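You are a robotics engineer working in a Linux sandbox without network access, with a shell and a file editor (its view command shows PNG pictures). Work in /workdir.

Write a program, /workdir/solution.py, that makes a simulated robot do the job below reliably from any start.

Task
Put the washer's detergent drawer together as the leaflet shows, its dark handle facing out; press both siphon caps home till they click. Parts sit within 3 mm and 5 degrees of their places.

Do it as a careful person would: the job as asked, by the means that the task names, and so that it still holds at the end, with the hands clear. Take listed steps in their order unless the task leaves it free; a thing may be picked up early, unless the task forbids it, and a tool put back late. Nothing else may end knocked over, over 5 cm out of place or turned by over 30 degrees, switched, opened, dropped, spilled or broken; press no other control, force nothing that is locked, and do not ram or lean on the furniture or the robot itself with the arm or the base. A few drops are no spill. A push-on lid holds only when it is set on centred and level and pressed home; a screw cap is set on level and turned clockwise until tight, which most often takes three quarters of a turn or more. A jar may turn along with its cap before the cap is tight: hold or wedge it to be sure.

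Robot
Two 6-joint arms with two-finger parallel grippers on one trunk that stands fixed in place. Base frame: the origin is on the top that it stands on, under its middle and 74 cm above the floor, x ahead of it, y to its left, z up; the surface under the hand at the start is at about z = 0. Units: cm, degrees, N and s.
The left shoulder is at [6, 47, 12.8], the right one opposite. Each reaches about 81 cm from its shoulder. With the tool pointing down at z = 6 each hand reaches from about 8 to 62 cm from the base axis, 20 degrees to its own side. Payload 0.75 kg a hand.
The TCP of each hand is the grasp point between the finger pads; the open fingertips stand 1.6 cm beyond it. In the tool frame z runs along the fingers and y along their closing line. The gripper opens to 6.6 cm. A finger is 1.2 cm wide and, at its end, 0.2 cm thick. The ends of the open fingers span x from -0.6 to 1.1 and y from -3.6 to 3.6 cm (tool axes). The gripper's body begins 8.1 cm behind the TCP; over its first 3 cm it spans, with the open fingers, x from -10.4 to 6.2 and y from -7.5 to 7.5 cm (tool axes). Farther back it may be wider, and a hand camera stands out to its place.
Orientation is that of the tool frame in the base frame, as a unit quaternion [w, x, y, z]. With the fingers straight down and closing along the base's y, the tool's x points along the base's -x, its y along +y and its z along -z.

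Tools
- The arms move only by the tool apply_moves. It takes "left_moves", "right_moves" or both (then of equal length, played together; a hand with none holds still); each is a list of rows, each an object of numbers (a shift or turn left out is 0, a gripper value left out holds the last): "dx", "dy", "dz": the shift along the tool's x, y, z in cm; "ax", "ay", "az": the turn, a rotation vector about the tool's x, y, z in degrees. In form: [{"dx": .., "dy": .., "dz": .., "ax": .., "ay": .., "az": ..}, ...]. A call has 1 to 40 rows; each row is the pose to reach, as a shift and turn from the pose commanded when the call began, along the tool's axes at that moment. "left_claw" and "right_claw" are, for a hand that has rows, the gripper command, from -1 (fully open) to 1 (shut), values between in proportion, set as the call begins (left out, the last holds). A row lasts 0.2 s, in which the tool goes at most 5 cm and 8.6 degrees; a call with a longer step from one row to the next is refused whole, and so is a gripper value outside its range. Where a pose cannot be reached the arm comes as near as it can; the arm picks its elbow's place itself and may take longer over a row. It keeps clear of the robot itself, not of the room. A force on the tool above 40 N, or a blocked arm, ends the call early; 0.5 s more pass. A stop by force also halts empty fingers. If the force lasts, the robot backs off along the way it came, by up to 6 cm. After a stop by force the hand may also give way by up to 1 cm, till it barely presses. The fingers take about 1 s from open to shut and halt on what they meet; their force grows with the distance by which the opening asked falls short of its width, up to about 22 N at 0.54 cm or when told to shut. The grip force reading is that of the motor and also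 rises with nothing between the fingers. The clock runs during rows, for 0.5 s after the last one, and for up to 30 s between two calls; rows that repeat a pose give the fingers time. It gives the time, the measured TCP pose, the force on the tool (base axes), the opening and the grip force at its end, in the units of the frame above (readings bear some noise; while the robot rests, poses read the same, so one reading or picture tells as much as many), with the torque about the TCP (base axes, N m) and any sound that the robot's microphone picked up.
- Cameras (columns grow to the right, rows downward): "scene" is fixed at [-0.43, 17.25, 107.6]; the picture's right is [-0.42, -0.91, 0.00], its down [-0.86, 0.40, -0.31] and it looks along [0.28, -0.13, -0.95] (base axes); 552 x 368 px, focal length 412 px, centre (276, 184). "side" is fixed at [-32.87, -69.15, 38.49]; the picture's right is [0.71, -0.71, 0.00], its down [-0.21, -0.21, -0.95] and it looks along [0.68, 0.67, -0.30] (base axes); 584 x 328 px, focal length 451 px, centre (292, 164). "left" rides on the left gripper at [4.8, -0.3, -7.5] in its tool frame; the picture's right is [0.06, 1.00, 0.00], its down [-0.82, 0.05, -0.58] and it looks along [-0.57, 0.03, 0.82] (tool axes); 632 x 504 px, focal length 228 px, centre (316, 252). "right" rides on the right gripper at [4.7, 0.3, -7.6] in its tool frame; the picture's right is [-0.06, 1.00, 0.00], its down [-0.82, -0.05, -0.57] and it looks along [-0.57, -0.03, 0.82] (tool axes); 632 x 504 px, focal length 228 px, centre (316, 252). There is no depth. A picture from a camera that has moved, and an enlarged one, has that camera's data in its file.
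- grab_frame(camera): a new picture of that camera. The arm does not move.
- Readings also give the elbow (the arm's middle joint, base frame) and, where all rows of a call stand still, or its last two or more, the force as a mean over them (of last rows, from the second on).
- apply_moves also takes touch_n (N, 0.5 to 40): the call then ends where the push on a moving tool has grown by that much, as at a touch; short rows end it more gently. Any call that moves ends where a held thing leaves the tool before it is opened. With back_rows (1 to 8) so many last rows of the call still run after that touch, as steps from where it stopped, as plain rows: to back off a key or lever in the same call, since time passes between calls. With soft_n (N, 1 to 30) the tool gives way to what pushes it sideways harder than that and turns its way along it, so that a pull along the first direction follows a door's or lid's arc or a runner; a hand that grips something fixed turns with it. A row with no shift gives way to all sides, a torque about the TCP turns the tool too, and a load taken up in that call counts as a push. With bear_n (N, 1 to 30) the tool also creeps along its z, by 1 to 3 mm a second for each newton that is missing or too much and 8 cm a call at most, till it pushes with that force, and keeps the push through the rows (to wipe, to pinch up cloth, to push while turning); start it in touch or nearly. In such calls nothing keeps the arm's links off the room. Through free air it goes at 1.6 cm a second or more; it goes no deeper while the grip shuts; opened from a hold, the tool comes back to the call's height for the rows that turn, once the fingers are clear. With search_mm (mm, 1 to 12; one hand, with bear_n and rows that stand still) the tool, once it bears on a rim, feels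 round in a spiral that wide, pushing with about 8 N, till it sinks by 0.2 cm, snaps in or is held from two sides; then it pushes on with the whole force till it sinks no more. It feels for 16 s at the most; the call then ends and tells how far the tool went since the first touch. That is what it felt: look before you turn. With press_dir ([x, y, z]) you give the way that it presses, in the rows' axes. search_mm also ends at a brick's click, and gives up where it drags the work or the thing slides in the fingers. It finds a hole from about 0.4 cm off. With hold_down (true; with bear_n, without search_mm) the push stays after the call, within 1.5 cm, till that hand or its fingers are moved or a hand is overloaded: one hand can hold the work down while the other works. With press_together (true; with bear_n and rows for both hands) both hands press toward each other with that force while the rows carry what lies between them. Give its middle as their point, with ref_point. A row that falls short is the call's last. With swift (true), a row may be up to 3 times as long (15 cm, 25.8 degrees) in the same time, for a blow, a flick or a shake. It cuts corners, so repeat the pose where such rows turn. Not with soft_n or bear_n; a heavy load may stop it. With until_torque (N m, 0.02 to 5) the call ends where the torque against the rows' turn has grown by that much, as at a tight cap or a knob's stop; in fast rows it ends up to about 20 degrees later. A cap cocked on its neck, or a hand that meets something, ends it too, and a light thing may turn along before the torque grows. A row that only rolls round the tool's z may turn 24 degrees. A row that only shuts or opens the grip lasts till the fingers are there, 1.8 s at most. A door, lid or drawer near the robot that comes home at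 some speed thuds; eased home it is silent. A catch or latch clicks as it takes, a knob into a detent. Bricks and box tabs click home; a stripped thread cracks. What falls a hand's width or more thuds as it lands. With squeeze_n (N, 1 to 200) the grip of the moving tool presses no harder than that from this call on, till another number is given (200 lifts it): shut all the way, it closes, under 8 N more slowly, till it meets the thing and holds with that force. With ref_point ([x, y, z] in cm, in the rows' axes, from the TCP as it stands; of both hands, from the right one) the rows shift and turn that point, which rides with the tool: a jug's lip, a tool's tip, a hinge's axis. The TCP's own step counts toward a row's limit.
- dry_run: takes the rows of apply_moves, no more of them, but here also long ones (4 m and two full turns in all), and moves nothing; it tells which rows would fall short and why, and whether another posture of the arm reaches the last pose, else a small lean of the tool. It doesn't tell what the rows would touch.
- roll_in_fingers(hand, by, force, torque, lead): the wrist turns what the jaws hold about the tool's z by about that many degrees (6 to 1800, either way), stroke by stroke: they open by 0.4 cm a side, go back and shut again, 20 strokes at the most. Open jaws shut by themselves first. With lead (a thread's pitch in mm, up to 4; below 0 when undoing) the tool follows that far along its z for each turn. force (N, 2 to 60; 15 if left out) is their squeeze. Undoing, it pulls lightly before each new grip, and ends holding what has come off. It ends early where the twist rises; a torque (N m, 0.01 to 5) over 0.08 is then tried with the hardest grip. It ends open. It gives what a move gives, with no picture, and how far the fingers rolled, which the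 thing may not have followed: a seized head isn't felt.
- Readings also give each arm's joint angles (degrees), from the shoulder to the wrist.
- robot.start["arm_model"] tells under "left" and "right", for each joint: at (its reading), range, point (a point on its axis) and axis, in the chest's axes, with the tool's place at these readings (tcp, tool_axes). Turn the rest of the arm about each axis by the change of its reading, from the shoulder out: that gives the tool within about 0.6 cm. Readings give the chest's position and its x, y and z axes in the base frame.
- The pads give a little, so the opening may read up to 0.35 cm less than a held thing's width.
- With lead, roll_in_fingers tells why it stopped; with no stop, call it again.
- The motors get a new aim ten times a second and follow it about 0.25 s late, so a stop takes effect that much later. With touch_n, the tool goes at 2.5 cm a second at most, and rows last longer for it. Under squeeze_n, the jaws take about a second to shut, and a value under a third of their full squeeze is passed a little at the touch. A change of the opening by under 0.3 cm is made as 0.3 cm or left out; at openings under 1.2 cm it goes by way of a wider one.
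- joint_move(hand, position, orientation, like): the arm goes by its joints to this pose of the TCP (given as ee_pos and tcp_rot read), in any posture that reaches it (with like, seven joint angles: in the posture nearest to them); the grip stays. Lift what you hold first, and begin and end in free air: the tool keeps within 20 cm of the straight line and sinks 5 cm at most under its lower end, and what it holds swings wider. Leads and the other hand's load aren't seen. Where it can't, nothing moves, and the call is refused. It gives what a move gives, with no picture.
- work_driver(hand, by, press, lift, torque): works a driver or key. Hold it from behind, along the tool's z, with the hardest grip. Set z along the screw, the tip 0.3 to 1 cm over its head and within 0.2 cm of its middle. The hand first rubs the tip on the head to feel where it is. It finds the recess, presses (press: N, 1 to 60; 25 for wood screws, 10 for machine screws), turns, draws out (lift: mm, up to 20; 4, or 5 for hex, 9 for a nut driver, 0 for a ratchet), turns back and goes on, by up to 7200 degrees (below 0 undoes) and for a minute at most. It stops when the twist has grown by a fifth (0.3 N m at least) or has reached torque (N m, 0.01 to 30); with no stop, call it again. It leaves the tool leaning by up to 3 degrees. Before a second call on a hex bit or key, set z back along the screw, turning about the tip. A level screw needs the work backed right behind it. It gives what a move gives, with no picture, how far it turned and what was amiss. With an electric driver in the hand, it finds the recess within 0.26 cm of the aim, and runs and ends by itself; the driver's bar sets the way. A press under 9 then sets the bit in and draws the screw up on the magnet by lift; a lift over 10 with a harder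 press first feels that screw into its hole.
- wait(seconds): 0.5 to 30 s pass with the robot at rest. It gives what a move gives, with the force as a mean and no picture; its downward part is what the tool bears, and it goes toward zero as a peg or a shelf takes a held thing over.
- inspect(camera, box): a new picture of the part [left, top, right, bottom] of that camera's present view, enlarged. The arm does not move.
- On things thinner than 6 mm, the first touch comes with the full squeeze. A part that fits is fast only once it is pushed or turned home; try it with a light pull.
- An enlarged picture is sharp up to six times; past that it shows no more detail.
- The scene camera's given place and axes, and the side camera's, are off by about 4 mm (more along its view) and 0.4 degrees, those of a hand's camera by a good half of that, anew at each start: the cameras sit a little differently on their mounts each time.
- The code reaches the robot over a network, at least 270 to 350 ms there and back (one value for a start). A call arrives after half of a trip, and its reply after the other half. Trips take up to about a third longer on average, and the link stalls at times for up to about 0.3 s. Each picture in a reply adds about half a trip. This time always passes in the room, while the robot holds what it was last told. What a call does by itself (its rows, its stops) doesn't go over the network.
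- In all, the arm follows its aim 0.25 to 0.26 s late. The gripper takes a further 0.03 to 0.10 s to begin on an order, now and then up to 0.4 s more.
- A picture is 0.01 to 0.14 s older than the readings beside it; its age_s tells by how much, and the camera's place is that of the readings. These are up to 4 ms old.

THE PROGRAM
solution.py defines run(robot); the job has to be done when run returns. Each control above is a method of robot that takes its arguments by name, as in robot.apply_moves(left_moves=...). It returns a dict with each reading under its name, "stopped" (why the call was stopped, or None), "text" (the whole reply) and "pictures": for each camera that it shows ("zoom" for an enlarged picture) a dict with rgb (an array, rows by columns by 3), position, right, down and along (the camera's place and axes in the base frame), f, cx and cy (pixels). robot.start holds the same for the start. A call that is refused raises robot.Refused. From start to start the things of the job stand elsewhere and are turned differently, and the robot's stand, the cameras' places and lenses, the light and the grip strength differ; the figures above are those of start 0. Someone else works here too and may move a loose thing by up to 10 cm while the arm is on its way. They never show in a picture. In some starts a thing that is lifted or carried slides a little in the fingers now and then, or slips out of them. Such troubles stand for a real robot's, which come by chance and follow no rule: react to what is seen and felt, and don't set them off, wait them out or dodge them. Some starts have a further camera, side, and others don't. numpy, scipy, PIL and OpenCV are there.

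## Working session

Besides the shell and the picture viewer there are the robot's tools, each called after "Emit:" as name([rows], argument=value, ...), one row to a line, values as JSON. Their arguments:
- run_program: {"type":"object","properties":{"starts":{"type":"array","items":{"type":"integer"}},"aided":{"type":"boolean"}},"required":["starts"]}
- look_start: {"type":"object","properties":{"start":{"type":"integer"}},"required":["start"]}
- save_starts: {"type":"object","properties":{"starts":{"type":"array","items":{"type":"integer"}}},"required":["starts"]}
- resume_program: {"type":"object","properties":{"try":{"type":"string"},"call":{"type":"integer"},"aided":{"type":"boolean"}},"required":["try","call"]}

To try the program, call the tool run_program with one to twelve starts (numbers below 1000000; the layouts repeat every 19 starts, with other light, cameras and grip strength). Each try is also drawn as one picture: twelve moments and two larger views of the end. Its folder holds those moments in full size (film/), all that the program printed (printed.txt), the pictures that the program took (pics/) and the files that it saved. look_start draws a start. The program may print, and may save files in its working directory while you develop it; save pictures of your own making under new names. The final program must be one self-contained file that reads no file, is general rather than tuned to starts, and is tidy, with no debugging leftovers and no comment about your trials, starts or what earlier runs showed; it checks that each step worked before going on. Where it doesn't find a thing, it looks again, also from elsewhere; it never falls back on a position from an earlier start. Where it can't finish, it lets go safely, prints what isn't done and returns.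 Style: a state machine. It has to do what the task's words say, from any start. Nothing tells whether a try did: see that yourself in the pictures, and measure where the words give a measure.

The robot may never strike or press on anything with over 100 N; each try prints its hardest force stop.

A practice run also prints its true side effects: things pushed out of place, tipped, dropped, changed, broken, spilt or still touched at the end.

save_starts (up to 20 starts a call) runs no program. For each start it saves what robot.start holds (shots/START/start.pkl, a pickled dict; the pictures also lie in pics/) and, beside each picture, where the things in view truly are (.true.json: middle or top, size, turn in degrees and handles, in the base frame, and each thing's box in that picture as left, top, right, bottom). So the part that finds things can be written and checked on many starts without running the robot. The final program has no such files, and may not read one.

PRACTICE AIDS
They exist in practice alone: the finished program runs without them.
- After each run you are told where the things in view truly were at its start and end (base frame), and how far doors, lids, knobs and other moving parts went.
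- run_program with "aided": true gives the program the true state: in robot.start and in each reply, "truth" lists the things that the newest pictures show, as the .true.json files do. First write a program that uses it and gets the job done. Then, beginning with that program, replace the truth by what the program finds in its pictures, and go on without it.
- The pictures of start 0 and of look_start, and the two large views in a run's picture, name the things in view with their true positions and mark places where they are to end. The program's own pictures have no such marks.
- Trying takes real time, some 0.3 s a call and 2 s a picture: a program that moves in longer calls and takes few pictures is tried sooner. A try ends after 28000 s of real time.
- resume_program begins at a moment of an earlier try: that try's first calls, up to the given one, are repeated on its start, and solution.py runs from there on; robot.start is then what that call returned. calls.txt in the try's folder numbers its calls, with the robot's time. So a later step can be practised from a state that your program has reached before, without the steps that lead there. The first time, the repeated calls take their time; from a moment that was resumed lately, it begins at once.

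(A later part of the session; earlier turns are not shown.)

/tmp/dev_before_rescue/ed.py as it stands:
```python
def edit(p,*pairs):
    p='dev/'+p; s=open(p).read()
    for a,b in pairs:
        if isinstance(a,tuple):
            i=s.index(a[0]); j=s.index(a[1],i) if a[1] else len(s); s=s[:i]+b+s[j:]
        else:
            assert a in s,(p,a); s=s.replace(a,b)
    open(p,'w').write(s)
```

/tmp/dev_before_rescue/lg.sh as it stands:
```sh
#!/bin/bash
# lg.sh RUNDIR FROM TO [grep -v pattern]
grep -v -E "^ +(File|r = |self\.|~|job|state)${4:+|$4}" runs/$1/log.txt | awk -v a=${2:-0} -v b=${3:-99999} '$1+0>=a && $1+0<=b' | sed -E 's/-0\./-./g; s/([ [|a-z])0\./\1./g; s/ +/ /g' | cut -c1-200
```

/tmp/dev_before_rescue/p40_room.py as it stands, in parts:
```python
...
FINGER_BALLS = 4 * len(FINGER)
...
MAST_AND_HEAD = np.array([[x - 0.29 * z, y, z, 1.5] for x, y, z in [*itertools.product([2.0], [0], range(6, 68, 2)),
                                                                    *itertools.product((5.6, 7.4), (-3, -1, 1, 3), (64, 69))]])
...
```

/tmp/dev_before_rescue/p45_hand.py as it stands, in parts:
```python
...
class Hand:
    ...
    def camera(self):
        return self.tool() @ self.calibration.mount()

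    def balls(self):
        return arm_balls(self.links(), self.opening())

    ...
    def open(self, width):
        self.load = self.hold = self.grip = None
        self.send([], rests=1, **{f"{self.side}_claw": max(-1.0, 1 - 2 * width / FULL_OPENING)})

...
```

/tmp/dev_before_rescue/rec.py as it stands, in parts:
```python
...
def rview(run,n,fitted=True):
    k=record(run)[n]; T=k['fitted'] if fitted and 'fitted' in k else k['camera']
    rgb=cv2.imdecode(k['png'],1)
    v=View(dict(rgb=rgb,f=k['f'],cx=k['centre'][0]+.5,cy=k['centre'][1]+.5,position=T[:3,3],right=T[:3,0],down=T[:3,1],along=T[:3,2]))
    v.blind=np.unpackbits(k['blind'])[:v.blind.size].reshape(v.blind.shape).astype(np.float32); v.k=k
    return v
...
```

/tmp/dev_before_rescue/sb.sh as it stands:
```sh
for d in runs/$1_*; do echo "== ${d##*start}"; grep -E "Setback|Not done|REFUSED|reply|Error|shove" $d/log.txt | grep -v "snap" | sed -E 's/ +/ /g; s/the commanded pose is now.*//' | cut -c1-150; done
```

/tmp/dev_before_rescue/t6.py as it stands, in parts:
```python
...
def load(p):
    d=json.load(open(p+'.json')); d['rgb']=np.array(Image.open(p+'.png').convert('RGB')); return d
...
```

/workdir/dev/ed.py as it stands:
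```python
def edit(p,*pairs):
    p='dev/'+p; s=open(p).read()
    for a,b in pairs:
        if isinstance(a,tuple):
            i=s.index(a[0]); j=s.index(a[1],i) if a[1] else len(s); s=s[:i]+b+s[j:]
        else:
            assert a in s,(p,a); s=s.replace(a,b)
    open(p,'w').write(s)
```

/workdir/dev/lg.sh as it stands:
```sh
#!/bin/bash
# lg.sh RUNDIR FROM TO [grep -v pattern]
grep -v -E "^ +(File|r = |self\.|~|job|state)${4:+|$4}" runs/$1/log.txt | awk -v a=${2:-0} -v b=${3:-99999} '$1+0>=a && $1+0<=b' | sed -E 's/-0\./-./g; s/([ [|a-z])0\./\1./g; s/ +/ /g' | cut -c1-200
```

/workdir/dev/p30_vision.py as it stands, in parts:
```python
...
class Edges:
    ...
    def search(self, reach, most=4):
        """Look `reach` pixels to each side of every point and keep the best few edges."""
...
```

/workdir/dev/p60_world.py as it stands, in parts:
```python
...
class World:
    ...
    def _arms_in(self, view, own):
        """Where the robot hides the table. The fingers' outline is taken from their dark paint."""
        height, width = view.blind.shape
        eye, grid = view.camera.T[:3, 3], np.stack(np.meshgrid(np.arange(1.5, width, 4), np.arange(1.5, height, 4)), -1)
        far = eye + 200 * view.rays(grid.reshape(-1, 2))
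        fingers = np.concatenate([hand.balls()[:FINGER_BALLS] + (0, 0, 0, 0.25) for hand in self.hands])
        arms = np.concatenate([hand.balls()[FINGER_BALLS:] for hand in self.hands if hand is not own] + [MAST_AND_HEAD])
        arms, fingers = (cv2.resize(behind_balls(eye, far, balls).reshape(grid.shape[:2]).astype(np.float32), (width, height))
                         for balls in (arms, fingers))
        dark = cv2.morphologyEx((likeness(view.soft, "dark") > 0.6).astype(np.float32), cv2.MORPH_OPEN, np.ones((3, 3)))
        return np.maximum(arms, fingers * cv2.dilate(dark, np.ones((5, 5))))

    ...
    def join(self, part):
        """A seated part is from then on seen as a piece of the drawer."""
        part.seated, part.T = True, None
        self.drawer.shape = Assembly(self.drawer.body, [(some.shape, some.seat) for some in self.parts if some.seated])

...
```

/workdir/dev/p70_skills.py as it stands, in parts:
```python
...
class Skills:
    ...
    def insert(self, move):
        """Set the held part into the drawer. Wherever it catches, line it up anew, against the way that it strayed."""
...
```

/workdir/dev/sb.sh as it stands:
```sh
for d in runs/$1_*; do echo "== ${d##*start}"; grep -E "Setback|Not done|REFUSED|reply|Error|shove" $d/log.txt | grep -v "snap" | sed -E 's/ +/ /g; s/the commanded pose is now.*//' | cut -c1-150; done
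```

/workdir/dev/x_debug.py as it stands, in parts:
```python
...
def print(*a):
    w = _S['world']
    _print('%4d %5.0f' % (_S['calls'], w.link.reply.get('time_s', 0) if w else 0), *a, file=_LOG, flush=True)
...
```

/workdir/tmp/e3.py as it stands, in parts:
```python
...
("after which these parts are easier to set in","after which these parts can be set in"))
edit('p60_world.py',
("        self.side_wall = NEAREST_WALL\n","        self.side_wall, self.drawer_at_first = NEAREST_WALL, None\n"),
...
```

Emit:
run_program(starts=[91,101,103,99,106,107,108,109,110,111,112,113])

```text
start 91: the program ran to its end; ended at 1292 s after 590 calls; force stops 0; side effects: none; picture: runs/027_start91/film.png
truly, at the start (base frame, cm): detergent drawer body middle [23.3, 6.0, 2.2], turned -89.0 degrees; divider wall middle [23.1, 32.5, 3.7], turned -84.0 degrees; divider wall middle [24.1, 23.6, 3.7], turned -84.0 degrees; liquid gate middle [23.6, 28.0, 3.7], turned -84.0 degrees; softener insert middle [33.2, -20.8, 2.9], turned -4.0 degrees; bleach insert middle [19.4, -12.5, 2.9], turned 141.0 degrees; drawer fascia middle [4.5, -19.8, 3.0], turned 51.0 degrees; blue siphon cap middle [27.8, -12.3, 1.1], turned 136.0 degrees; green siphon cap middle [15.6, -28.4, 1.1], turned -114.0 degrees; leaflet middle [49.2, 9.6, 13.3], turned -91.0 degrees; slotted holder middle [23.6, 28.0, 1.1], turned -84.0 degrees
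truly, at the end (base frame, cm): detergent drawer body middle [23.4, 9.7, 2.2], turned -106.0 degrees; divider wall middle [25.2, 12.0, 3.3], turned -106.0 degrees; divider wall middle [23.7, 6.7, 3.3], turned -106.0 degrees; liquid gate middle [26.9, 14.5, 3.3], turned 164.0 degrees; softener insert middle [20.6, 10.5, 3.3], turned -106.0 degrees; bleach insert middle [19.1, 5.2, 3.3], turned 74.0 degrees; drawer fascia middle [13.7, 12.4, 3.8], turned -106.0 degrees; blue siphon cap middle [30.3, 7.6, 3.2], turned -77.0 degrees; green siphon cap middle [28.8, 2.3, 3.2], turned -57.0 degrees; slotted holder middle [23.5, 28.1, 1.1], turned -83.0 degrees
calls 590 real 1571 seated 8

start 101: the program ran to its end; ended at 1241 s after 556 calls; force stops 0; side effects: none; picture: runs/027_start101/film.png
truly, at the start (base frame, cm): detergent drawer body middle [29.7, 2.8, 2.2], turned -88.0 degrees; divider wall middle [34.3, 27.2, 3.7], turned -52.0 degrees; divider wall middle [39.9, 20.1, 3.7], turned -52.0 degrees; liquid gate middle [37.1, 23.6, 3.7], turned -52.0 degrees; softener insert middle [47.0, -7.4, 2.9], turned 86.0 degrees; bleach insert middle [43.8, -20.6, 2.9], turned 45.0 degrees; drawer fascia middle [29.1, -18.6, 3.0], turned 7.0 degrees; blue siphon cap middle [22.2, -8.7, 1.0], turned -131.0 degrees; green siphon cap middle [47.1, 4.4, 1.1], turned -124.0 degrees; slotted holder middle [37.1, 23.6, 1.1], turned -52.0 degrees; leaflet middle [63.7, 5.2, 13.3], turned -90.0 degrees
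truly, at the end (base frame, cm): detergent drawer body middle [29.7, 2.7, 2.2], turned -88.0 degrees; divider wall middle [30.7, 5.4, 3.3], turned -88.0 degrees; divider wall middle [30.8, 0.0, 3.3], turned -88.0 degrees; liquid gate middle [31.5, 8.4, 3.3], turned -178.0 degrees; softener insert middle [26.7, 2.6, 3.3], turned -87.0 degrees; bleach insert middle [26.9, -2.9, 3.3], turned -88.0 degrees; drawer fascia middle [19.6, 2.3, 3.8], turned -88.0 degrees; blue siphon cap middle [36.9, 2.9, 3.2], turned -50.0 degrees; green siphon cap middle [37.1, -2.6, 3.2], turned -66.0 degrees; slotted holder middle [36.7, 24.0, 1.1], turned -53.0 degrees
calls 556 real 1531 seated 8

start 103: the program ran to its end; ended at 1322 s after 578 calls; force stops 0; side effects: none; picture: runs/027_start103/film.png
truly, at the start (base frame, cm): detergent drawer body middle [21.0, 7.5, 2.2], turned -116.0 degrees; divider wall middle [33.2, 35.2, 3.7], turned -62.0 degrees; divider wall middle [37.5, 27.3, 3.7], turned -62.0 degrees; liquid gate middle [35.4, 31.3, 3.7], turned -62.0 degrees; softener insert middle [6.4, -10.5, 2.9], turned 40.0 degrees; bleach insert middle [32.9, -21.8, 2.9], turned -55.0 degrees; drawer fascia middle [37.8, -9.4, 3.0], turned -3.0 degrees; blue siphon cap middle [40.1, 0.2, 1.1], turned -11.0 degrees; green siphon cap middle [42.4, -17.1, 1.1], turned -170.0 degrees; slotted holder middle [35.4, 31.3, 1.1], turned -62.0 degrees; leaflet middle [59.1, 8.0, 13.3], turned -90.0 degrees
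truly, at the end (base frame, cm): detergent drawer body middle [21.2, 7.4, 2.2], turned -116.0 degrees; divider wall middle [23.4, 9.3, 3.3], turned -116.0 degrees; divider wall middle [21.1, 4.4, 3.3], turned 64.0 degrees; liquid gate middle [25.6, 11.6, 3.3], turned -26.0 degrees; softener insert middle [18.5, 8.6, 3.3], turned -116.0 degrees; bleach insert middle [16.1, 3.7, 3.3], turned -116.0 degrees; drawer fascia middle [12.1, 11.7, 3.8], turned -116.0 degrees; blue siphon cap middle [27.7, 4.2, 3.2], turned 31.0 degrees; green siphon cap middle [25.4, -0.7, 3.2], turned -17.0 degrees; slotted holder middle [35.0, 31.7, 1.1], turned -62.0 degrees
calls 578 real 1566 seated 8

start 99: the program ran to its end; ended at 1275 s after 566 calls; force stops 0; side effects: none; picture: runs/027_start99/film.png
truly, at the start (base frame, cm): detergent drawer body middle [22.7, -3.0, 2.2], turned -172.0 degrees; divider wall middle [31.5, 24.8, 3.7], turned -70.0 degrees; divider wall middle [34.5, 16.3, 3.7], turned -70.0 degrees; liquid gate middle [33.0, 20.5, 3.7], turned -70.0 degrees; softener insert middle [41.9, -19.8, 2.9], turned -36.0 degrees; bleach insert middle [38.4, -38.9, 2.9], turned 119.0 degrees; drawer fascia middle [25.3, -19.8, 3.0], turned 11.0 degrees; blue siphon cap middle [46.8, -38.0, 1.1], turned -129.0 degrees; green siphon cap middle [36.6, -29.7, 1.1], turned 104.0 degrees; slotted holder middle [33.0, 20.5, 1.1], turned -70.0 degrees; leaflet middle [59.2, 3.9, 13.3], turned -89.0 degrees
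truly, at the end (base frame, cm): detergent drawer body middle [22.9, -3.0, 2.2], turned -172.0 degrees; divider wall middle [25.8, -3.8, 3.3], turned -172.0 degrees; divider wall middle [20.5, -4.5, 3.3], turned -172.0 degrees; liquid gate middle [29.0, -4.3, 3.3], turned 98.0 degrees; softener insert middle [22.6, -0.1, 3.3], turned 8.0 degrees; bleach insert middle [17.1, -0.9, 3.3], turned -172.0 degrees; drawer fascia middle [21.5, 7.0, 3.8], turned -172.0 degrees; blue siphon cap middle [23.9, -10.2, 3.2], turned -57.0 degrees; green siphon cap middle [18.5, -11.0, 3.2], turned -76.0 degrees; slotted holder middle [32.6, 21.2, 1.1], turned -71.0 degrees
calls 566 real 1530 seated 8

start 106: the program ran to its end; ended at 1088 s after 494 calls; force stops 0; side effects: none; picture: runs/027_start106/film.png
truly, at the start (base frame, cm): detergent drawer body middle [31.1, 4.1, 2.2], turned -94.0 degrees; divider wall middle [29.8, 28.1, 3.7], turned -106.0 degrees; divider wall middle [27.3, 19.4, 3.7], turned -106.0 degrees; liquid gate middle [28.5, 23.7, 3.7], turned -106.0 degrees; softener insert middle [39.4, -15.5, 2.9], turned 89.0 degrees; bleach insert middle [33.0, -30.3, 2.9], turned -136.0 degrees; drawer fascia middle [10.0, -14.5, 3.0], turned -33.0 degrees; blue siphon cap middle [24.4, -16.3, 1.1], turned 100.0 degrees; green siphon cap middle [32.1, -10.2, 1.1], turned -177.0 degrees; leaflet middle [54.1, 3.0, 13.3], turned -90.0 degrees; slotted holder middle [28.5, 23.7, 1.1], turned -106.0 degrees
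truly, at the end (base frame, cm): detergent drawer body middle [31.1, 3.9, 2.2], turned -94.0 degrees; divider wall middle [32.0, 1.1, 3.3], turned 86.0 degrees; divider wall middle [32.4, 6.5, 3.3], turned 86.0 degrees; liquid gate middle [33.6, 9.4, 3.3], turned -4.0 degrees; softener insert middle [28.2, 4.1, 3.3], turned 86.0 degrees; bleach insert middle [27.8, -1.5, 3.3], turned 86.0 degrees; drawer fascia middle [21.1, 4.7, 3.8], turned -94.0 degrees; blue siphon cap middle [38.4, 3.3, 3.2], turned 88.0 degrees; green siphon cap middle [38.0, -2.2, 3.2], turned -180.0 degrees; slotted holder middle [28.5, 23.9, 1.1], turned -106.0 degrees
calls 494 real 1262 seated 8

start 107: the program ran to its end; ended at 1127 s after 505 calls; force stops 0; side effects: none; picture: runs/027_start107/film.png
truly, at the start (base frame, cm): detergent drawer body middle [33.3, 3.0, 2.2], turned -95.0 degrees; divider wall middle [27.2, 25.7, 3.7], turned -86.0 degrees; divider wall middle [27.9, 16.7, 3.7], turned -86.0 degrees; liquid gate middle [27.5, 21.2, 3.7], turned -86.0 degrees; softener insert middle [48.1, -23.3, 2.9], turned -109.0 degrees; bleach insert middle [31.1, -16.2, 2.9], turned -180.0 degrees; drawer fascia middle [13.2, -13.3, 3.0], turned 10.0 degrees; blue siphon cap middle [42.6, -11.9, 1.1], turned -10.0 degrees; green siphon cap middle [31.2, -27.6, 1.1], turned 158.0 degrees; slotted holder middle [27.5, 21.2, 1.1], turned -86.0 degrees; leaflet middle [61.4, 7.9, 13.3], turned -83.0 degrees
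truly, at the end (base frame, cm): detergent drawer body middle [33.5, 2.5, 2.2], turned -95.0 degrees; divider wall middle [34.8, 5.1, 3.3], turned 85.0 degrees; divider wall middle [34.4, -0.3, 3.3], turned 85.0 degrees; liquid gate middle [36.0, 8.1, 3.3], turned 175.0 degrees; softener insert middle [30.6, 2.7, 3.3], turned 85.0 degrees; bleach insert middle [30.1, -2.8, 3.3], turned -95.0 degrees; drawer fascia middle [23.4, 3.4, 3.8], turned -95.0 degrees; blue siphon cap middle [40.7, 1.9, 3.2], turned -70.0 degrees; green siphon cap middle [40.2, -3.6, 3.2], turned -52.0 degrees; slotted holder middle [27.4, 21.7, 1.1], turned -86.0 degrees
calls 505 real 1302 seated 8

start 108: the program ran to its end; ended at 1183 s after 548 calls; force stops 0; side effects: none; picture: runs/027_start108/film.png
truly, at the start (base frame, cm): detergent drawer body middle [32.9, -5.6, 2.2], turned -83.0 degrees; divider wall middle [34.7, 25.6, 3.7], turned -125.0 degrees; divider wall middle [29.6, 18.2, 3.7], turned -125.0 degrees; liquid gate middle [32.1, 21.9, 3.7], turned -125.0 degrees; softener insert middle [54.8, -31.8, 2.9], turned -58.0 degrees; bleach insert middle [44.7, -24.6, 2.9], turned 167.0 degrees; drawer fascia middle [23.7, -27.0, 3.0], turned 139.0 degrees; blue siphon cap middle [46.4, 11.3, 1.1], turned -29.0 degrees; green siphon cap middle [44.9, -31.8, 1.1], turned 21.0 degrees; slotted holder middle [32.1, 21.9, 1.1], turned -125.0 degrees; leaflet middle [62.8, 0.1, 13.3], turned -86.0 degrees
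truly, at the end (base frame, cm): detergent drawer body middle [32.3, -1.7, 2.2], turned -92.0 degrees; divider wall middle [33.4, -4.4, 3.3], turned 88.0 degrees; divider wall middle [33.5, 1.0, 3.3], turned -91.0 degrees; liquid gate middle [34.5, 4.0, 3.3], turned 178.0 degrees; softener insert middle [29.3, -1.6, 3.3], turned 88.0 degrees; bleach insert middle [29.2, -7.1, 3.3], turned 89.0 degrees; drawer fascia middle [22.2, -1.4, 3.8], turned -91.0 degrees; blue siphon cap middle [39.5, -1.9, 3.2], turned 113.0 degrees; green siphon cap middle [39.4, -7.4, 3.2], turned -41.0 degrees; slotted holder middle [32.1, 21.9, 1.1], turned -125.0 degrees
calls 548 real 1372 seated 8

start 109: the program ran to its end; ended at 1134 s after 512 calls; force stops 0; side effects: none; picture: runs/027_start109/film.png
truly, at the start (base frame, cm): detergent drawer body middle [28.9, 11.0, 2.2], turned -89.0 degrees; divider wall middle [27.7, 34.1, 3.7], turned -90.0 degrees; divider wall middle [27.7, 25.1, 3.7], turned -90.0 degrees; liquid gate middle [27.7, 29.6, 3.7], turned -90.0 degrees; softener insert middle [27.4, -7.0, 2.9], turned 158.0 degrees; bleach insert middle [7.4, -9.2, 2.9], turned -54.0 degrees; drawer fascia middle [34.8, -29.1, 3.0], turned 4.0 degrees; blue siphon cap middle [10.9, -17.6, 1.1], turned 46.0 degrees; green siphon cap middle [52.9, -21.8, 1.1], turned -163.0 degrees; slotted holder middle [27.7, 29.6, 1.1], turned -90.0 degrees; leaflet middle [57.5, 9.2, 13.3], turned -86.0 degrees
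truly, at the end (base frame, cm): detergent drawer body middle [29.0, 10.8, 2.2], turned -88.0 degrees; divider wall middle [30.1, 8.1, 3.3], turned -88.0 degrees; divider wall middle [29.9, 13.5, 3.3], turned 91.0 degrees; liquid gate middle [30.9, 16.6, 3.3], turned -179.0 degrees; softener insert middle [26.0, 10.6, 3.3], turned 92.0 degrees; bleach insert middle [26.2, 5.1, 3.3], turned -89.0 degrees; drawer fascia middle [18.8, 10.5, 3.8], turned -88.0 degrees; blue siphon cap middle [36.2, 11.0, 3.2], turned -75.0 degrees; green siphon cap middle [36.4, 5.5, 3.2], turned -98.0 degrees; slotted holder middle [27.7, 29.7, 1.1], turned -91.0 degrees
calls 512 real 1382 seated 8

start 110: the program ran to its end; ended at 1287 s after 587 calls; force stops 0; side effects: none; picture: runs/027_start110/film.png
truly, at the start (base frame, cm): detergent drawer body middle [23.3, 6.0, 2.2], turned -89.0 degrees; divider wall middle [23.1, 32.5, 3.7], turned -84.0 degrees; divider wall middle [24.1, 23.6, 3.7], turned -84.0 degrees; liquid gate middle [23.6, 28.0, 3.7], turned -84.0 degrees; softener insert middle [33.2, -20.8, 2.9], turned -4.0 degrees; bleach insert middle [19.4, -12.5, 2.9], turned 141.0 degrees; drawer fascia middle [4.5, -19.8, 3.0], turned 51.0 degrees; blue siphon cap middle [27.8, -12.3, 1.1], turned 136.0 degrees; green siphon cap middle [15.6, -28.4, 1.1], turned -114.0 degrees; leaflet middle [49.2, 9.6, 13.3], turned -91.0 degrees; slotted holder middle [23.6, 28.0, 1.1], turned -84.0 degrees
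truly, at the end (base frame, cm): detergent drawer body middle [26.0, 4.5, 2.2], turned -93.0 degrees; divider wall middle [27.3, 7.1, 3.3], turned -93.0 degrees; divider wall middle [27.0, 1.7, 3.3], turned 87.0 degrees; liquid gate middle [28.4, 10.1, 3.3], turned 177.0 degrees; softener insert middle [23.0, 4.5, 3.3], turned -93.0 degrees; bleach insert middle [22.8, -0.8, 3.3], turned 87.0 degrees; drawer fascia middle [15.9, 4.9, 3.8], turned -93.0 degrees; blue siphon cap middle [33.3, 4.1, 3.2], turned -69.0 degrees; green siphon cap middle [33.0, -1.4, 3.2], turned 80.0 degrees; slotted holder middle [23.3, 28.7, 1.1], turned -83.0 degrees
calls 587 real 1609 seated 8

start 111: the program ran to its end; ended at 1212 s after 558 calls; force stops 0; side effects: none; picture: runs/027_start111/film.png
truly, at the start (base frame, cm): detergent drawer body middle [38.4, -4.0, 2.2], turned -84.0 degrees; divider wall middle [28.0, 22.1, 3.7], turned -92.0 degrees; divider wall middle [27.8, 13.1, 3.7], turned -92.0 degrees; liquid gate middle [27.9, 17.6, 3.7], turned -92.0 degrees; softener insert middle [51.8, -39.8, 2.9], turned 141.0 degrees; bleach insert middle [30.2, -34.2, 2.9], turned -124.0 degrees; drawer fascia middle [27.4, -22.1, 3.0], turned -174.0 degrees; blue siphon cap middle [42.2, -26.9, 1.1], turned 52.0 degrees; green siphon cap middle [46.4, -18.2, 1.1], turned 178.0 degrees; slotted holder middle [27.9, 17.6, 1.1], turned -92.0 degrees; leaflet middle [62.8, -4.2, 13.3], turned -93.0 degrees
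truly, at the end (base frame, cm): detergent drawer body middle [38.4, -0.5, 2.2], turned -88.0 degrees; divider wall middle [39.4, 2.2, 3.3], turned 92.0 degrees; divider wall middle [39.6, -3.2, 3.3], turned 92.0 degrees; liquid gate middle [40.2, 5.3, 3.3], turned -178.0 degrees; softener insert middle [35.4, -0.6, 3.3], turned 92.0 degrees; bleach insert middle [35.6, -6.2, 3.3], turned -88.0 degrees; drawer fascia middle [28.3, -0.8, 3.8], turned -88.0 degrees; blue siphon cap middle [45.6, -0.2, 3.2], turned -169.0 degrees; green siphon cap middle [45.8, -5.8, 3.2], turned 157.0 degrees; slotted holder middle [27.8, 17.7, 1.1], turned -92.0 degrees
calls 558 real 1485 seated 8

start 112: the program ran to its end; ended at 1119 s after 506 calls; force stops 0; side effects: none; picture: runs/027_start112/film.png
truly, at the start (base frame, cm): detergent drawer body middle [32.8, -0.6, 2.2], turned 91.0 degrees; divider wall middle [29.8, 31.3, 3.7], turned -76.0 degrees; divider wall middle [32.0, 22.6, 3.7], turned -76.0 degrees; liquid gate middle [30.9, 27.0, 3.7], turned -76.0 degrees; softener insert middle [50.0, -16.1, 2.9], turned 13.0 degrees; bleach insert middle [61.2, -21.1, 2.9], turned 160.0 degrees; drawer fascia middle [24.0, -22.7, 3.0], turned 22.0 degrees; blue siphon cap middle [38.4, -29.5, 1.1], turned -15.0 degrees; green siphon cap middle [42.8, -15.3, 1.1], turned -71.0 degrees; slotted holder middle [30.9, 27.0, 1.1], turned -76.0 degrees; leaflet middle [62.2, 13.9, 13.3], turned -84.0 degrees
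truly, at the end (base frame, cm): detergent drawer body middle [32.7, -0.4, 2.2], turned 89.0 degrees; divider wall middle [31.7, -3.1, 3.3], turned -91.0 degrees; divider wall middle [31.8, 2.3, 3.3], turned -91.0 degrees; liquid gate middle [30.6, -6.1, 3.3], turned 180.0 degrees; softener insert middle [35.7, -0.3, 3.3], turned 89.0 degrees; bleach insert middle [35.8, 5.1, 3.3], turned -91.0 degrees; drawer fascia middle [42.9, -0.5, 3.8], turned 89.0 degrees; blue siphon cap middle [25.5, -0.3, 3.2], turned -33.0 degrees; green siphon cap middle [25.5, 5.3, 3.2], turned -34.0 degrees; slotted holder middle [30.7, 27.4, 1.1], turned -75.0 degrees
calls 506 real 1305 seated 8

start 113: the program ran to its end; ended at 1151 s after 1321 calls; force stops 0; side effects: none; picture: runs/027_start113/film.png
truly, at the start (base frame, cm): detergent drawer body middle [24.3, -2.8, 2.2], turned 90.0 degrees; divider wall middle [14.4, 24.4, 3.7], turned -113.0 degrees; divider wall middle [10.9, 16.2, 3.7], turned -113.0 degrees; liquid gate middle [12.6, 20.3, 3.7], turned -113.0 degrees; softener insert middle [27.0, -18.5, 2.9], turned -86.0 degrees; bleach insert middle [29.5, -37.5, 2.9], turned 80.0 degrees; drawer fascia middle [16.5, -27.5, 3.0], turned -92.0 degrees; blue siphon cap middle [10.6, -21.8, 1.1], turned -132.0 degrees; green siphon cap middle [49.1, -28.9, 1.1], turned 97.0 degrees; leaflet middle [49.1, -2.0, 13.3], turned -90.0 degrees; slotted holder middle [12.6, 20.3, 1.1], turned -113.0 degrees
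truly, at the end (base frame, cm): detergent drawer body middle [24.3, -2.8, 2.2], turned 90.0 degrees; divider wall middle [14.4, 24.4, 3.7], turned -113.0 degrees; divider wall middle [10.9, 16.2, 3.7], turned -113.0 degrees; liquid gate middle [12.6, 20.3, 3.7], turned -113.0 degrees; softener insert middle [27.0, -18.5, 2.9], turned -86.0 degrees; bleach insert middle [29.5, -37.5, 2.9], turned 80.0 degrees; drawer fascia middle [16.5, -27.5, 3.0], turned -92.0 degrees; blue siphon cap middle [10.6, -21.8, 1.1], turned -132.0 degrees; green siphon cap middle [49.1, -28.9, 1.1], turned 97.0 degrees; slotted holder middle [12.6, 20.3, 1.1], turned -113.0 degrees
calls 1321 real 1677 seated 0
```

```bash
cd /workdir; bash dev/sb.sh 027; cat dev/misses.py | head -30; ls runs/027_start113 | head -20; head -40 runs/027_start113/log.txt | cut -c1-220
```

```text
== 101
== 103
== 106
== 107
== 108
 227 514 TAKE shove drawer left cost 2.0 lean 1>1
== 109
== 110
 152 352 Setback: the green cap is not where it was.
 496 1075 TAKE shove drawer left cost 2.0 lean 1>1
== 111
 151 348 Setback: the green cap is not where it was.
 237 531 TAKE shove drawer left cost 1.4 lean 0>0
== 112
== 113
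 185 174 Setback: the drawer has moved.
 347 314 Setback: the drawer has moved.
 509 451 Setback: the drawer has moved.
 671 591 Setback: the drawer has moved.
 833 727 Setback: the drawer has moved.
 995 867 Setback: the drawer has moved.
1157 1008 Setback: the drawer has moved.
1319 1148 Setback: the drawer has moved.
1321 1151 Not done: the blue cap is not in; the green cap is not in; the right divider is not in; the left divider is not in; the gate is not in; the 
== 91
 490 1061 TAKE shove drawer left cost 1.5 lean 0>0
== 99
 505 1136 reply apply_moves {'stopped in row 6 (right hand)': 'the held thing left the tool; 
 505 1139 Setback: the right arm was stopped: stopped in row 6 (right hand): the held thing left the tool; 
import sys,re,glob
for f in sorted(glob.glob(f'runs/{sys.argv[1]}_start*/log.txt')):
    s=''
    for l in open(f):
        if 'INSERT' in l: s+=' | '+l.split()[4][:2]+':'
        m=re.search(r'observe \[(\S+) (\S+) (\S+)\|',l)
        if m: s+=' %.1f'%float(m[3])
        if 'Setback' in l: s+=' !!'
    print(f.split('/')[1][9:],s.replace('-0.0','0').replace('0.0','0'))
arm.pkl
calls.txt
film
film.png
log.txt
pics
printed.txt
solution.py
v1031.jpg
v1032.jpg
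v1033.jpg
v1034.jpg
v1035.jpg
v1036.jpg
v1037.jpg
v1039.jpg
v1177.jpg
v1178.jpg
v1179.jpg
v1180.jpg
   1     1   set_command left [ 0.02  0.5  -0.45 -0.05  0.31  0.01] None 
   4    14   set_command right [-0.    0.01  0.05  0.   -0.06 -0.  ] None 
 161   105   confirm drawer True [23.4 -2.5 93.9] 153:l dr0.95
 161   105   search drawer True 
 163   109   search leaflet True 
 169   127   learn left [0.21 -0.14 0.15|-1.0 0.4 -0.3] 156:l dr0.98
 174   139   learn left [0.59 0.24 0.25|-0.0 -1.3 -0.7] 157:l dr0.96
 176   146   learn left [-0.83 -0.11 -0.11|-0.5 1.0 1.0] 158:l dr0.97
 179   155   learn left [0.22 -0.28 -0.19|-0.6 -0.1 -0.2] 159:l dr0.98
 182   164   learn left [0.04 0.09 -0.01|0.5 -0.0 -0.0] 160:l dr0.97
 185   174   confirm drawer False [23.4 -2.5 93.9] 161:s dr0.40
 185   174 Setback: the drawer has moved.
 187   174   confirm drawer False [23.4 -2.5 93.9] 163:s dr0.40
 328   254   confirm drawer True [23.4 -2.5 91.7] 301:r dr0.98
 328   254   search drawer True 
 333   273   learn left [-0.64 -0.47 0.19|-0.5 -0.2 2.7] 302:l dr0.99
 336   282   learn left [0.36 0.10 -0.28|0.9 -1.8 -0.1] 303:l dr0.93
 339   291   learn left [0.02 -0.39 -0.03|-0.0 0.6 0.2] 304:l dr0.97
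 341   298   learn left [0.06 0.17 0.15|-0.1 -0.2 -0.2] 305:l dr0.96
 344   306   learn left [-0.23 0.13 -0.08|-0.4 0.1 0.1] 306:l dr0.93
 347   314   confirm drawer False [23.4 -2.5 91.7] 307:s dr0.40
 347   314 Setback: the drawer has moved.
 349   314   confirm drawer False [23.4 -2.5 91.7] 309:s dr0.40
 490   393   confirm drawer True [23.4 -2.5 91.6] 447:r dr0.98
 490   393   search drawer True 
 495   410   learn left [-0.19 -0.02 0.04|0.0 0.3 0.4] 448:l dr0.99
 498   419   learn left [0.32 0.37 -0.29|1.5 -0.9 0.3] 449:l dr0.94
 501   428   learn left [0.00 -0.48 0.01|-0.0 0.5 -0.0] 450:l dr0.97
 504   437   learn left [-0.07 0.18 0.20|-0.1 -0.4 -0.3] 451:l dr0.94
 506   443   learn left [-0.23 0.18 -0.13|-0.4 0.2 0.1] 452:l dr0.96
 509   451   confirm drawer False [23.4 -2.5 91.6] 453:s dr0.40
 509   451 Setback: the drawer has moved.
 511   451   confirm drawer False [23.4 -2.5 91.6] 455:s dr0.40
 652   530   confirm drawer True [23.4 -2.4 91.6] 593:r dr0.98
 652   530   search drawer True 
 657   548   learn left [-0.15 -0.09 0.02|0.0 0.3 0.2] 594:l dr0.99
 660   557   learn left [-0.06 0.61 -0.16|1.1 0.8 1.3] 595:l dr0.97
 663   567   learn left [0.11 -0.29 0.19|-1.1 0.2 0.0] 596:l dr0.97
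 665   574   learn left [-0.42 0.05 -0.15|-0.4 -0.0 0.0] 597:l dr0.97
 668   582   learn left [-0.07 0.14 0.23|0.3 -0.2 -0.2] 598:l dr0.94
```

View /workdir/runs/027_start113/film.png

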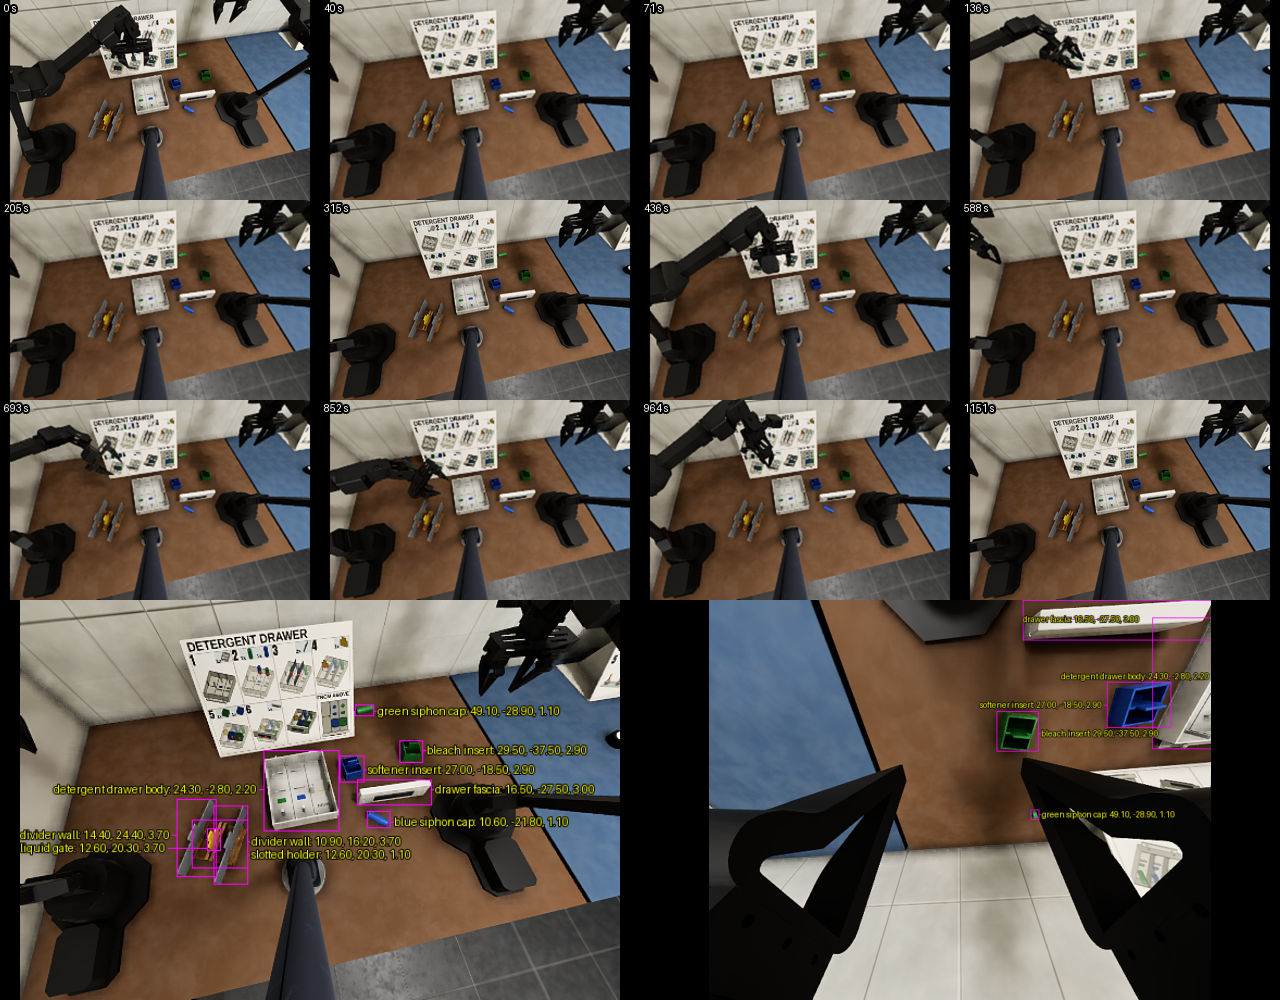

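```bash
cd /workdir && cat dev/vs.py; python - <<'E'
import sys; sys.path.insert(0,'dev')
from rec import *
run='027_start113'
ims=[]
for n in (1,161):
    v=rview(run,n); im=v.rgb.clip(0,255).astype(np.uint8).copy(); b=im.copy(); b[v.blind>0.5]=(b[v.blind>0.5]*0.5+np.array([128,0,0])).astype(np.uint8)
    ims.append(np.concatenate([im,b],1)); print(v.camera.T[:3,3], im.shape)
cv2.imwrite('tmp/a.png',np.concatenate(ims,0)[...,::-1])
E
```

```text
"""vs.py rundir ids [cols] [width]: contact sheet of annotated views"""
from lib import *
ids=eval(sys.argv[2]); ims=[np.array(Image.open(f'runs/{sys.argv[1]}/v{i:03d}.jpg')) for i in ids if os.path.exists(f'runs/{sys.argv[1]}/v{i:03d}.jpg')]
sheet(ims,int(sys.argv[3]) if len(sys.argv)>3 else 3,w=int(sys.argv[4]) if len(sys.argv)>4 else None)
[-9.92 -1.26 64.56] (368, 552, 3)
[-9.92 -1.26 64.56] (368, 552, 3)
```

View /workdir/tmp/a.png

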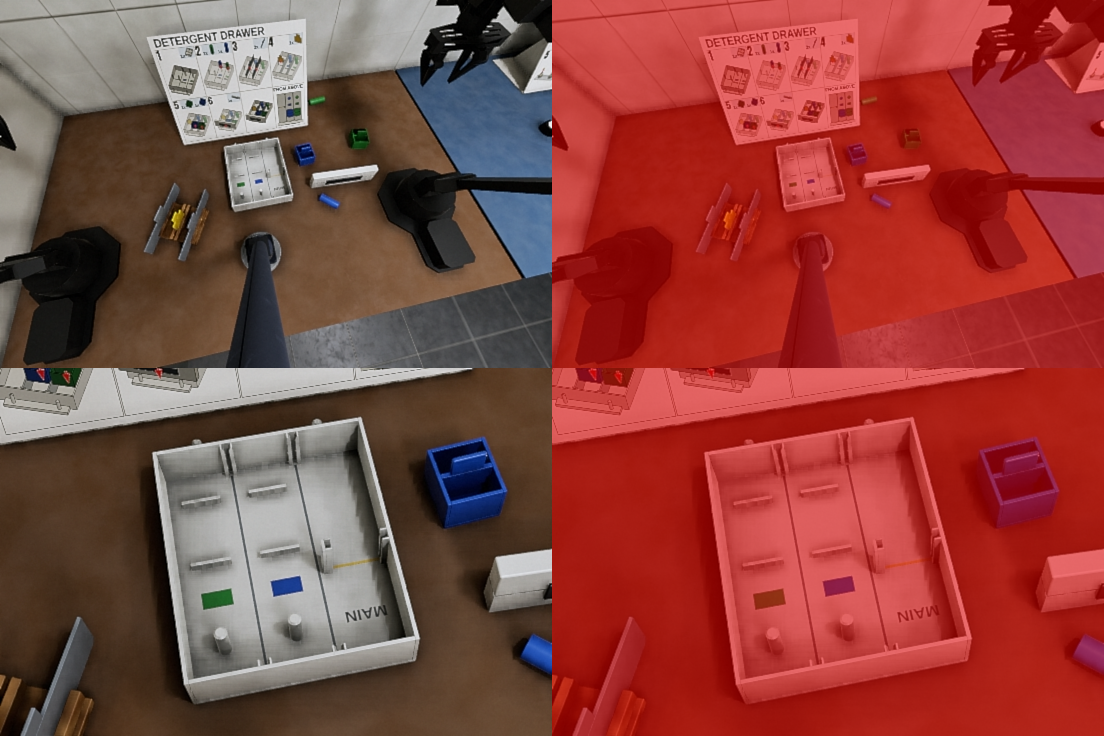

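Emit:
save_starts(starts=[500,501,502,503,504,505,506,507,508,509,510,511,512,513,514,515,516,517,518,519])

```text
shots/500: start.pkl, pics/000_scene.true.json, pics/000_right.true.json, pics/000_left.true.json, pics/000_side.true.json
shots/501: start.pkl, pics/000_scene.true.json, pics/000_right.true.json, pics/000_left.true.json, pics/000_side.true.json
shots/502: start.pkl, pics/000_scene.true.json, pics/000_right.true.json, pics/000_left.true.json, pics/000_side.true.json
shots/503: start.pkl, pics/000_scene.true.json, pics/000_right.true.json, pics/000_left.true.json, pics/000_side.true.json
shots/504: start.pkl, pics/000_scene.true.json, pics/000_right.true.json, pics/000_left.true.json, pics/000_side.true.json
shots/505: start.pkl, pics/000_scene.true.json, pics/000_right.true.json, pics/000_left.true.json, pics/000_side.true.json
shots/506: start.pkl, pics/000_scene.true.json, pics/000_right.true.json, pics/000_left.true.json, pics/000_side.true.json
shots/507: start.pkl, pics/000_scene.true.json, pics/000_right.true.json, pics/000_left.true.json, pics/000_side.true.json
shots/508: start.pkl, pics/000_scene.true.json, pics/000_right.true.json, pics/000_left.true.json, pics/000_side.true.json
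shots/509: start.pkl, pics/000_scene.true.json, pics/000_right.true.json, pics/000_left.true.json, pics/000_side.true.json
shots/510: start.pkl, pics/000_scene.true.json, pics/000_right.true.json, pics/000_left.true.json, pics/000_side.true.json
shots/511: start.pkl, pics/000_scene.true.json, pics/000_right.true.json, pics/000_left.true.json, pics/000_side.true.json
shots/512: start.pkl, pics/000_scene.true.json, pics/000_right.true.json, pics/000_left.true.json, pics/000_side.true.json
shots/513: start.pkl, pics/000_scene.true.json, pics/000_right.true.json, pics/000_left.true.json, pics/000_side.true.json
shots/514: start.pkl, pics/000_scene.true.json, pics/000_right.true.json, pics/000_left.true.json, pics/000_side.true.json
shots/515: start.pkl, pics/000_scene.true.json, pics/000_right.true.json, pics/000_left.true.json, pics/000_side.true.json
shots/516: start.pkl, pics/000_scene.true.json, pics/000_right.true.json, pics/000_left.true.json, pics/000_side.true.json
shots/517: start.pkl, pics/000_scene.true.json, pics/000_right.true.json, pics/000_left.true.json, pics/000_side.true.json
shots/518: start.pkl, pics/000_scene.true.json, pics/000_right.true.json, pics/000_left.true.json, pics/000_side.true.json
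shots/519: start.pkl, pics/000_scene.true.json, pics/000_right.true.json, pics/000_left.true.json, pics/000_side.true.json
```

```bash
cd /workdir && python - <<'E'
import pickle,glob,numpy as np,re
P=[]
for f in glob.glob('shots/*/start.pkl'):
    p=pickle.load(open(f,'rb'))['pictures']['scene']; P.append((int(f.split('/')[1]),*np.round(p['position']),round(p['f']),p['rgb'].shape[1]))
for f in glob.glob('runs/02[4-7]*/views.pkl'):
    k=pickle.load(open(f,'rb'))[1]; P.append((int(re.search(r'start(\d+)',f)[1]),*np.round(k['camera'][:3,3]),round(k['f']),0))
P={p[0]:p for p in P}.values()
print(len(P)); print('; '.join('%d:(%d %d %d) f%d'%p[:5] for p in sorted(P,key=lambda p:p[3]) if p[3]<85 or np.hypot(p[1]+12,p[2])<9))
A=np.array(list(P)); print(A.min(0),A.max(0))
E
```

```text
82
105:(-9 0 65) f266; 113:(-10 -1 65) f230; 86:(-10 -2 65) f214; 11:(-9 -8 101) f415; 107:(-4 3 101) f387; 512:(-14 -3 102) f506; 59:(-19 1 105) f464; 78:(-14 -5 106) f406; 94:(-18 4 108) f436; 501:(-4 -2 110) f366; 77:(-14 -7 110) f433; 1:(-14 -8 111) f389; 98:(-14 3 135) f506; 506:(-4 -2 138) f506
[  0. -25. -80.  65. 214.   0.] [519.  56.  45. 142. 506. 552.]
```

```bash
cd /workdir && python - <<'E'
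import sys; sys.path.insert(0,'dev')
from ed import edit
edit('p60_world.py',("""        arms = np.concatenate([hand.balls()[FINGER_BALLS:] for hand in self.hands if hand is not own] + [MAST_AND_HEAD])
""","""        mast = MAST_AND_HEAD[np.linalg.norm(MAST_AND_HEAD[:, :3] - eye, axis=1) > 12]
        arms = np.concatenate([hand.balls()[FINGER_BALLS:] for hand in self.hands if hand is not own] + [mast])
"""))
E
bash dev/lg.sh 027_start99 490 530 | cut -c1-200; bash dev/lg.sh 027_start110 140 162| cut -c1-200;  bash dev/lg.sh 027_start111 140 160| cut -c1-200
```

```text
 490 1103 confirm drawer True [ 23.2 -5.2 -171.5] 160:s dr.97
 491 1103 confirm fascia True [ 25.6 -20.6 11.4] 161:s fa.88
 493 1113 look fascia [ 25.2 -20.7 10.6] drift [-.01 .05 -.10|.2 -.2 .1] 162:r fa.62
 493 1113 examine fascia [ 25.2 -20.7 10.6] 
 493 1113 TAKE seat fascia right cost 1.6 lean 1>0
 497 1124 look fascia [ 25.4 -20.6 11.6] drift [.03 -.00 .02|-.0 .0 .0] 163:r fa.84
 499 1126 look fascia [ 25.4 -20.6 11.7] drift [.04 -.00 -.00|-.0 .0 .0] 164:r fa.82
 504 1136 take opening 1.74 slip [.04 .00 .12|.0 -.1 .0] 
 505 1136 reply apply_moves {'stopped in row 6 (right hand)': 'the held thing left the tool; the commanded pose is now the measured one'} stopped in row 6 (right hand): the held thing left the tool; t
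 505 1139 Setback: the right arm was stopped: stopped in row 6 (right hand): the held thing left the tool; the commanded pose is now the measured one.
 506 1140 set_command right [-.06 .03 .02 .18 -.05 -.03] None 
 508 1142 get_clear right None 
 511 1148 confirm drawer True [ 23.2 -5.2 -171.5] 166:s dr.97
 513 1148 confirm fascia True [ 25.5 -20.5 11.7] 168:s fa.88
 515 1159 look fascia [ 25.1 -20.6 11.4] drift [.00 .08 -.11|.2 -.2 .0] 169:r fa.64
 515 1159 examine fascia [ 25.1 -20.6 11.4] 
 515 1159 TAKE seat fascia right cost 1.9 lean 1>0
 519 1171 look fascia [ 25.3 -20.5 11.9] drift [-.05 -.00 -.07|.0 -.1 .0] 170:r fa.85
 521 1173 look fascia [ 25.2 -20.5 12. ] drift [-.04 -.00 -.09|.0 -.1 .0] 171:r fa.82
 524 1179 take opening 1.74 slip [-.00 -.00 .16|.0 .0 .0] 
 525 1182 INSERT seat fascia right cost 1.9 lean 1>0 q [72. 47. 47. 3. 88. 68.]
 528 1195 at [-.03 .21 7.15|.3 .1 -.1] [ -4. -10. -3.]
 529 1197 at [.01 .05 6.68|.0 -.2 -.0] [ 3. 11. 2.]
 530 1198 set_command left [-. -.02 .03 -. -.01 -. ] None 
 140 319 press 1 
 144 327 confirm drawer True [ 24.6 6. -88.8] 53:s dr.94
 145 327 confirm green cap True [ 15.8 -28.3 65.5] 54:s gr.73
 147 340 look green cap [ 15.8 -28.1 65.4] drift [-.03 .08 -.07|.1 .2 .2] 55:r gr.85
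 147 340 examine green cap [ 15.8 -28.1 -114.6] 
 147 340 TAKE park green cap right cost 4.9 lean 20>20
 152 352 !! look the green cap is not where it was 56:r gr.02
 152 352 Setback: the green cap is not where it was.
 153 354 get_clear right None 
 156 360 confirm drawer True [ 24.6 6. -88.8] 58:s dr.92
 157 360 confirm green cap False [ 15.8 -28.1 -114.6] 59:s gr.02
 159 360 confirm green cap True [ 15.9 -20.2 67.4] 61:s gr.82
 161 372 look green cap [ 16. -20. 66.9] drift [-.01 .06 -.07|.0 .1 .1] 62:r gr.71
 161 372 examine green cap [ 16. -20. -113.1] 
 161 372 TAKE park green cap right cost 6.2 lean 0>0
 143 324 confirm drawer True [ 39.2 -4.3 -83.5] 53:s dr.98
 144 324 confirm green cap True [ 45.9 -18.6 -2. ] 54:s gr.96
 147 340 look green cap [ 46.1 -18.9 -2.3] drift [-.06 .03 -.08|.0 -.1 -.0] 55:r gr.83
 147 340 examine green cap [ 46.1 -18.9 177.7] 
 147 340 TAKE seat green cap right cost 2.7 lean 36>54
 151 348 !! look the green cap is not where it was 56:r gr.02
 151 348 Setback: the green cap is not where it was.
 153 353 get_clear right None 
 157 360 confirm drawer True [ 39.2 -4.3 -83.5] 58:s dr.99
 158 360 confirm green cap False [ 46.1 -18.9 177.7] 59:s gr.02
 160 360 confirm green cap True [ 41.4 -23.5 35.1] 61:s gr.93
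```

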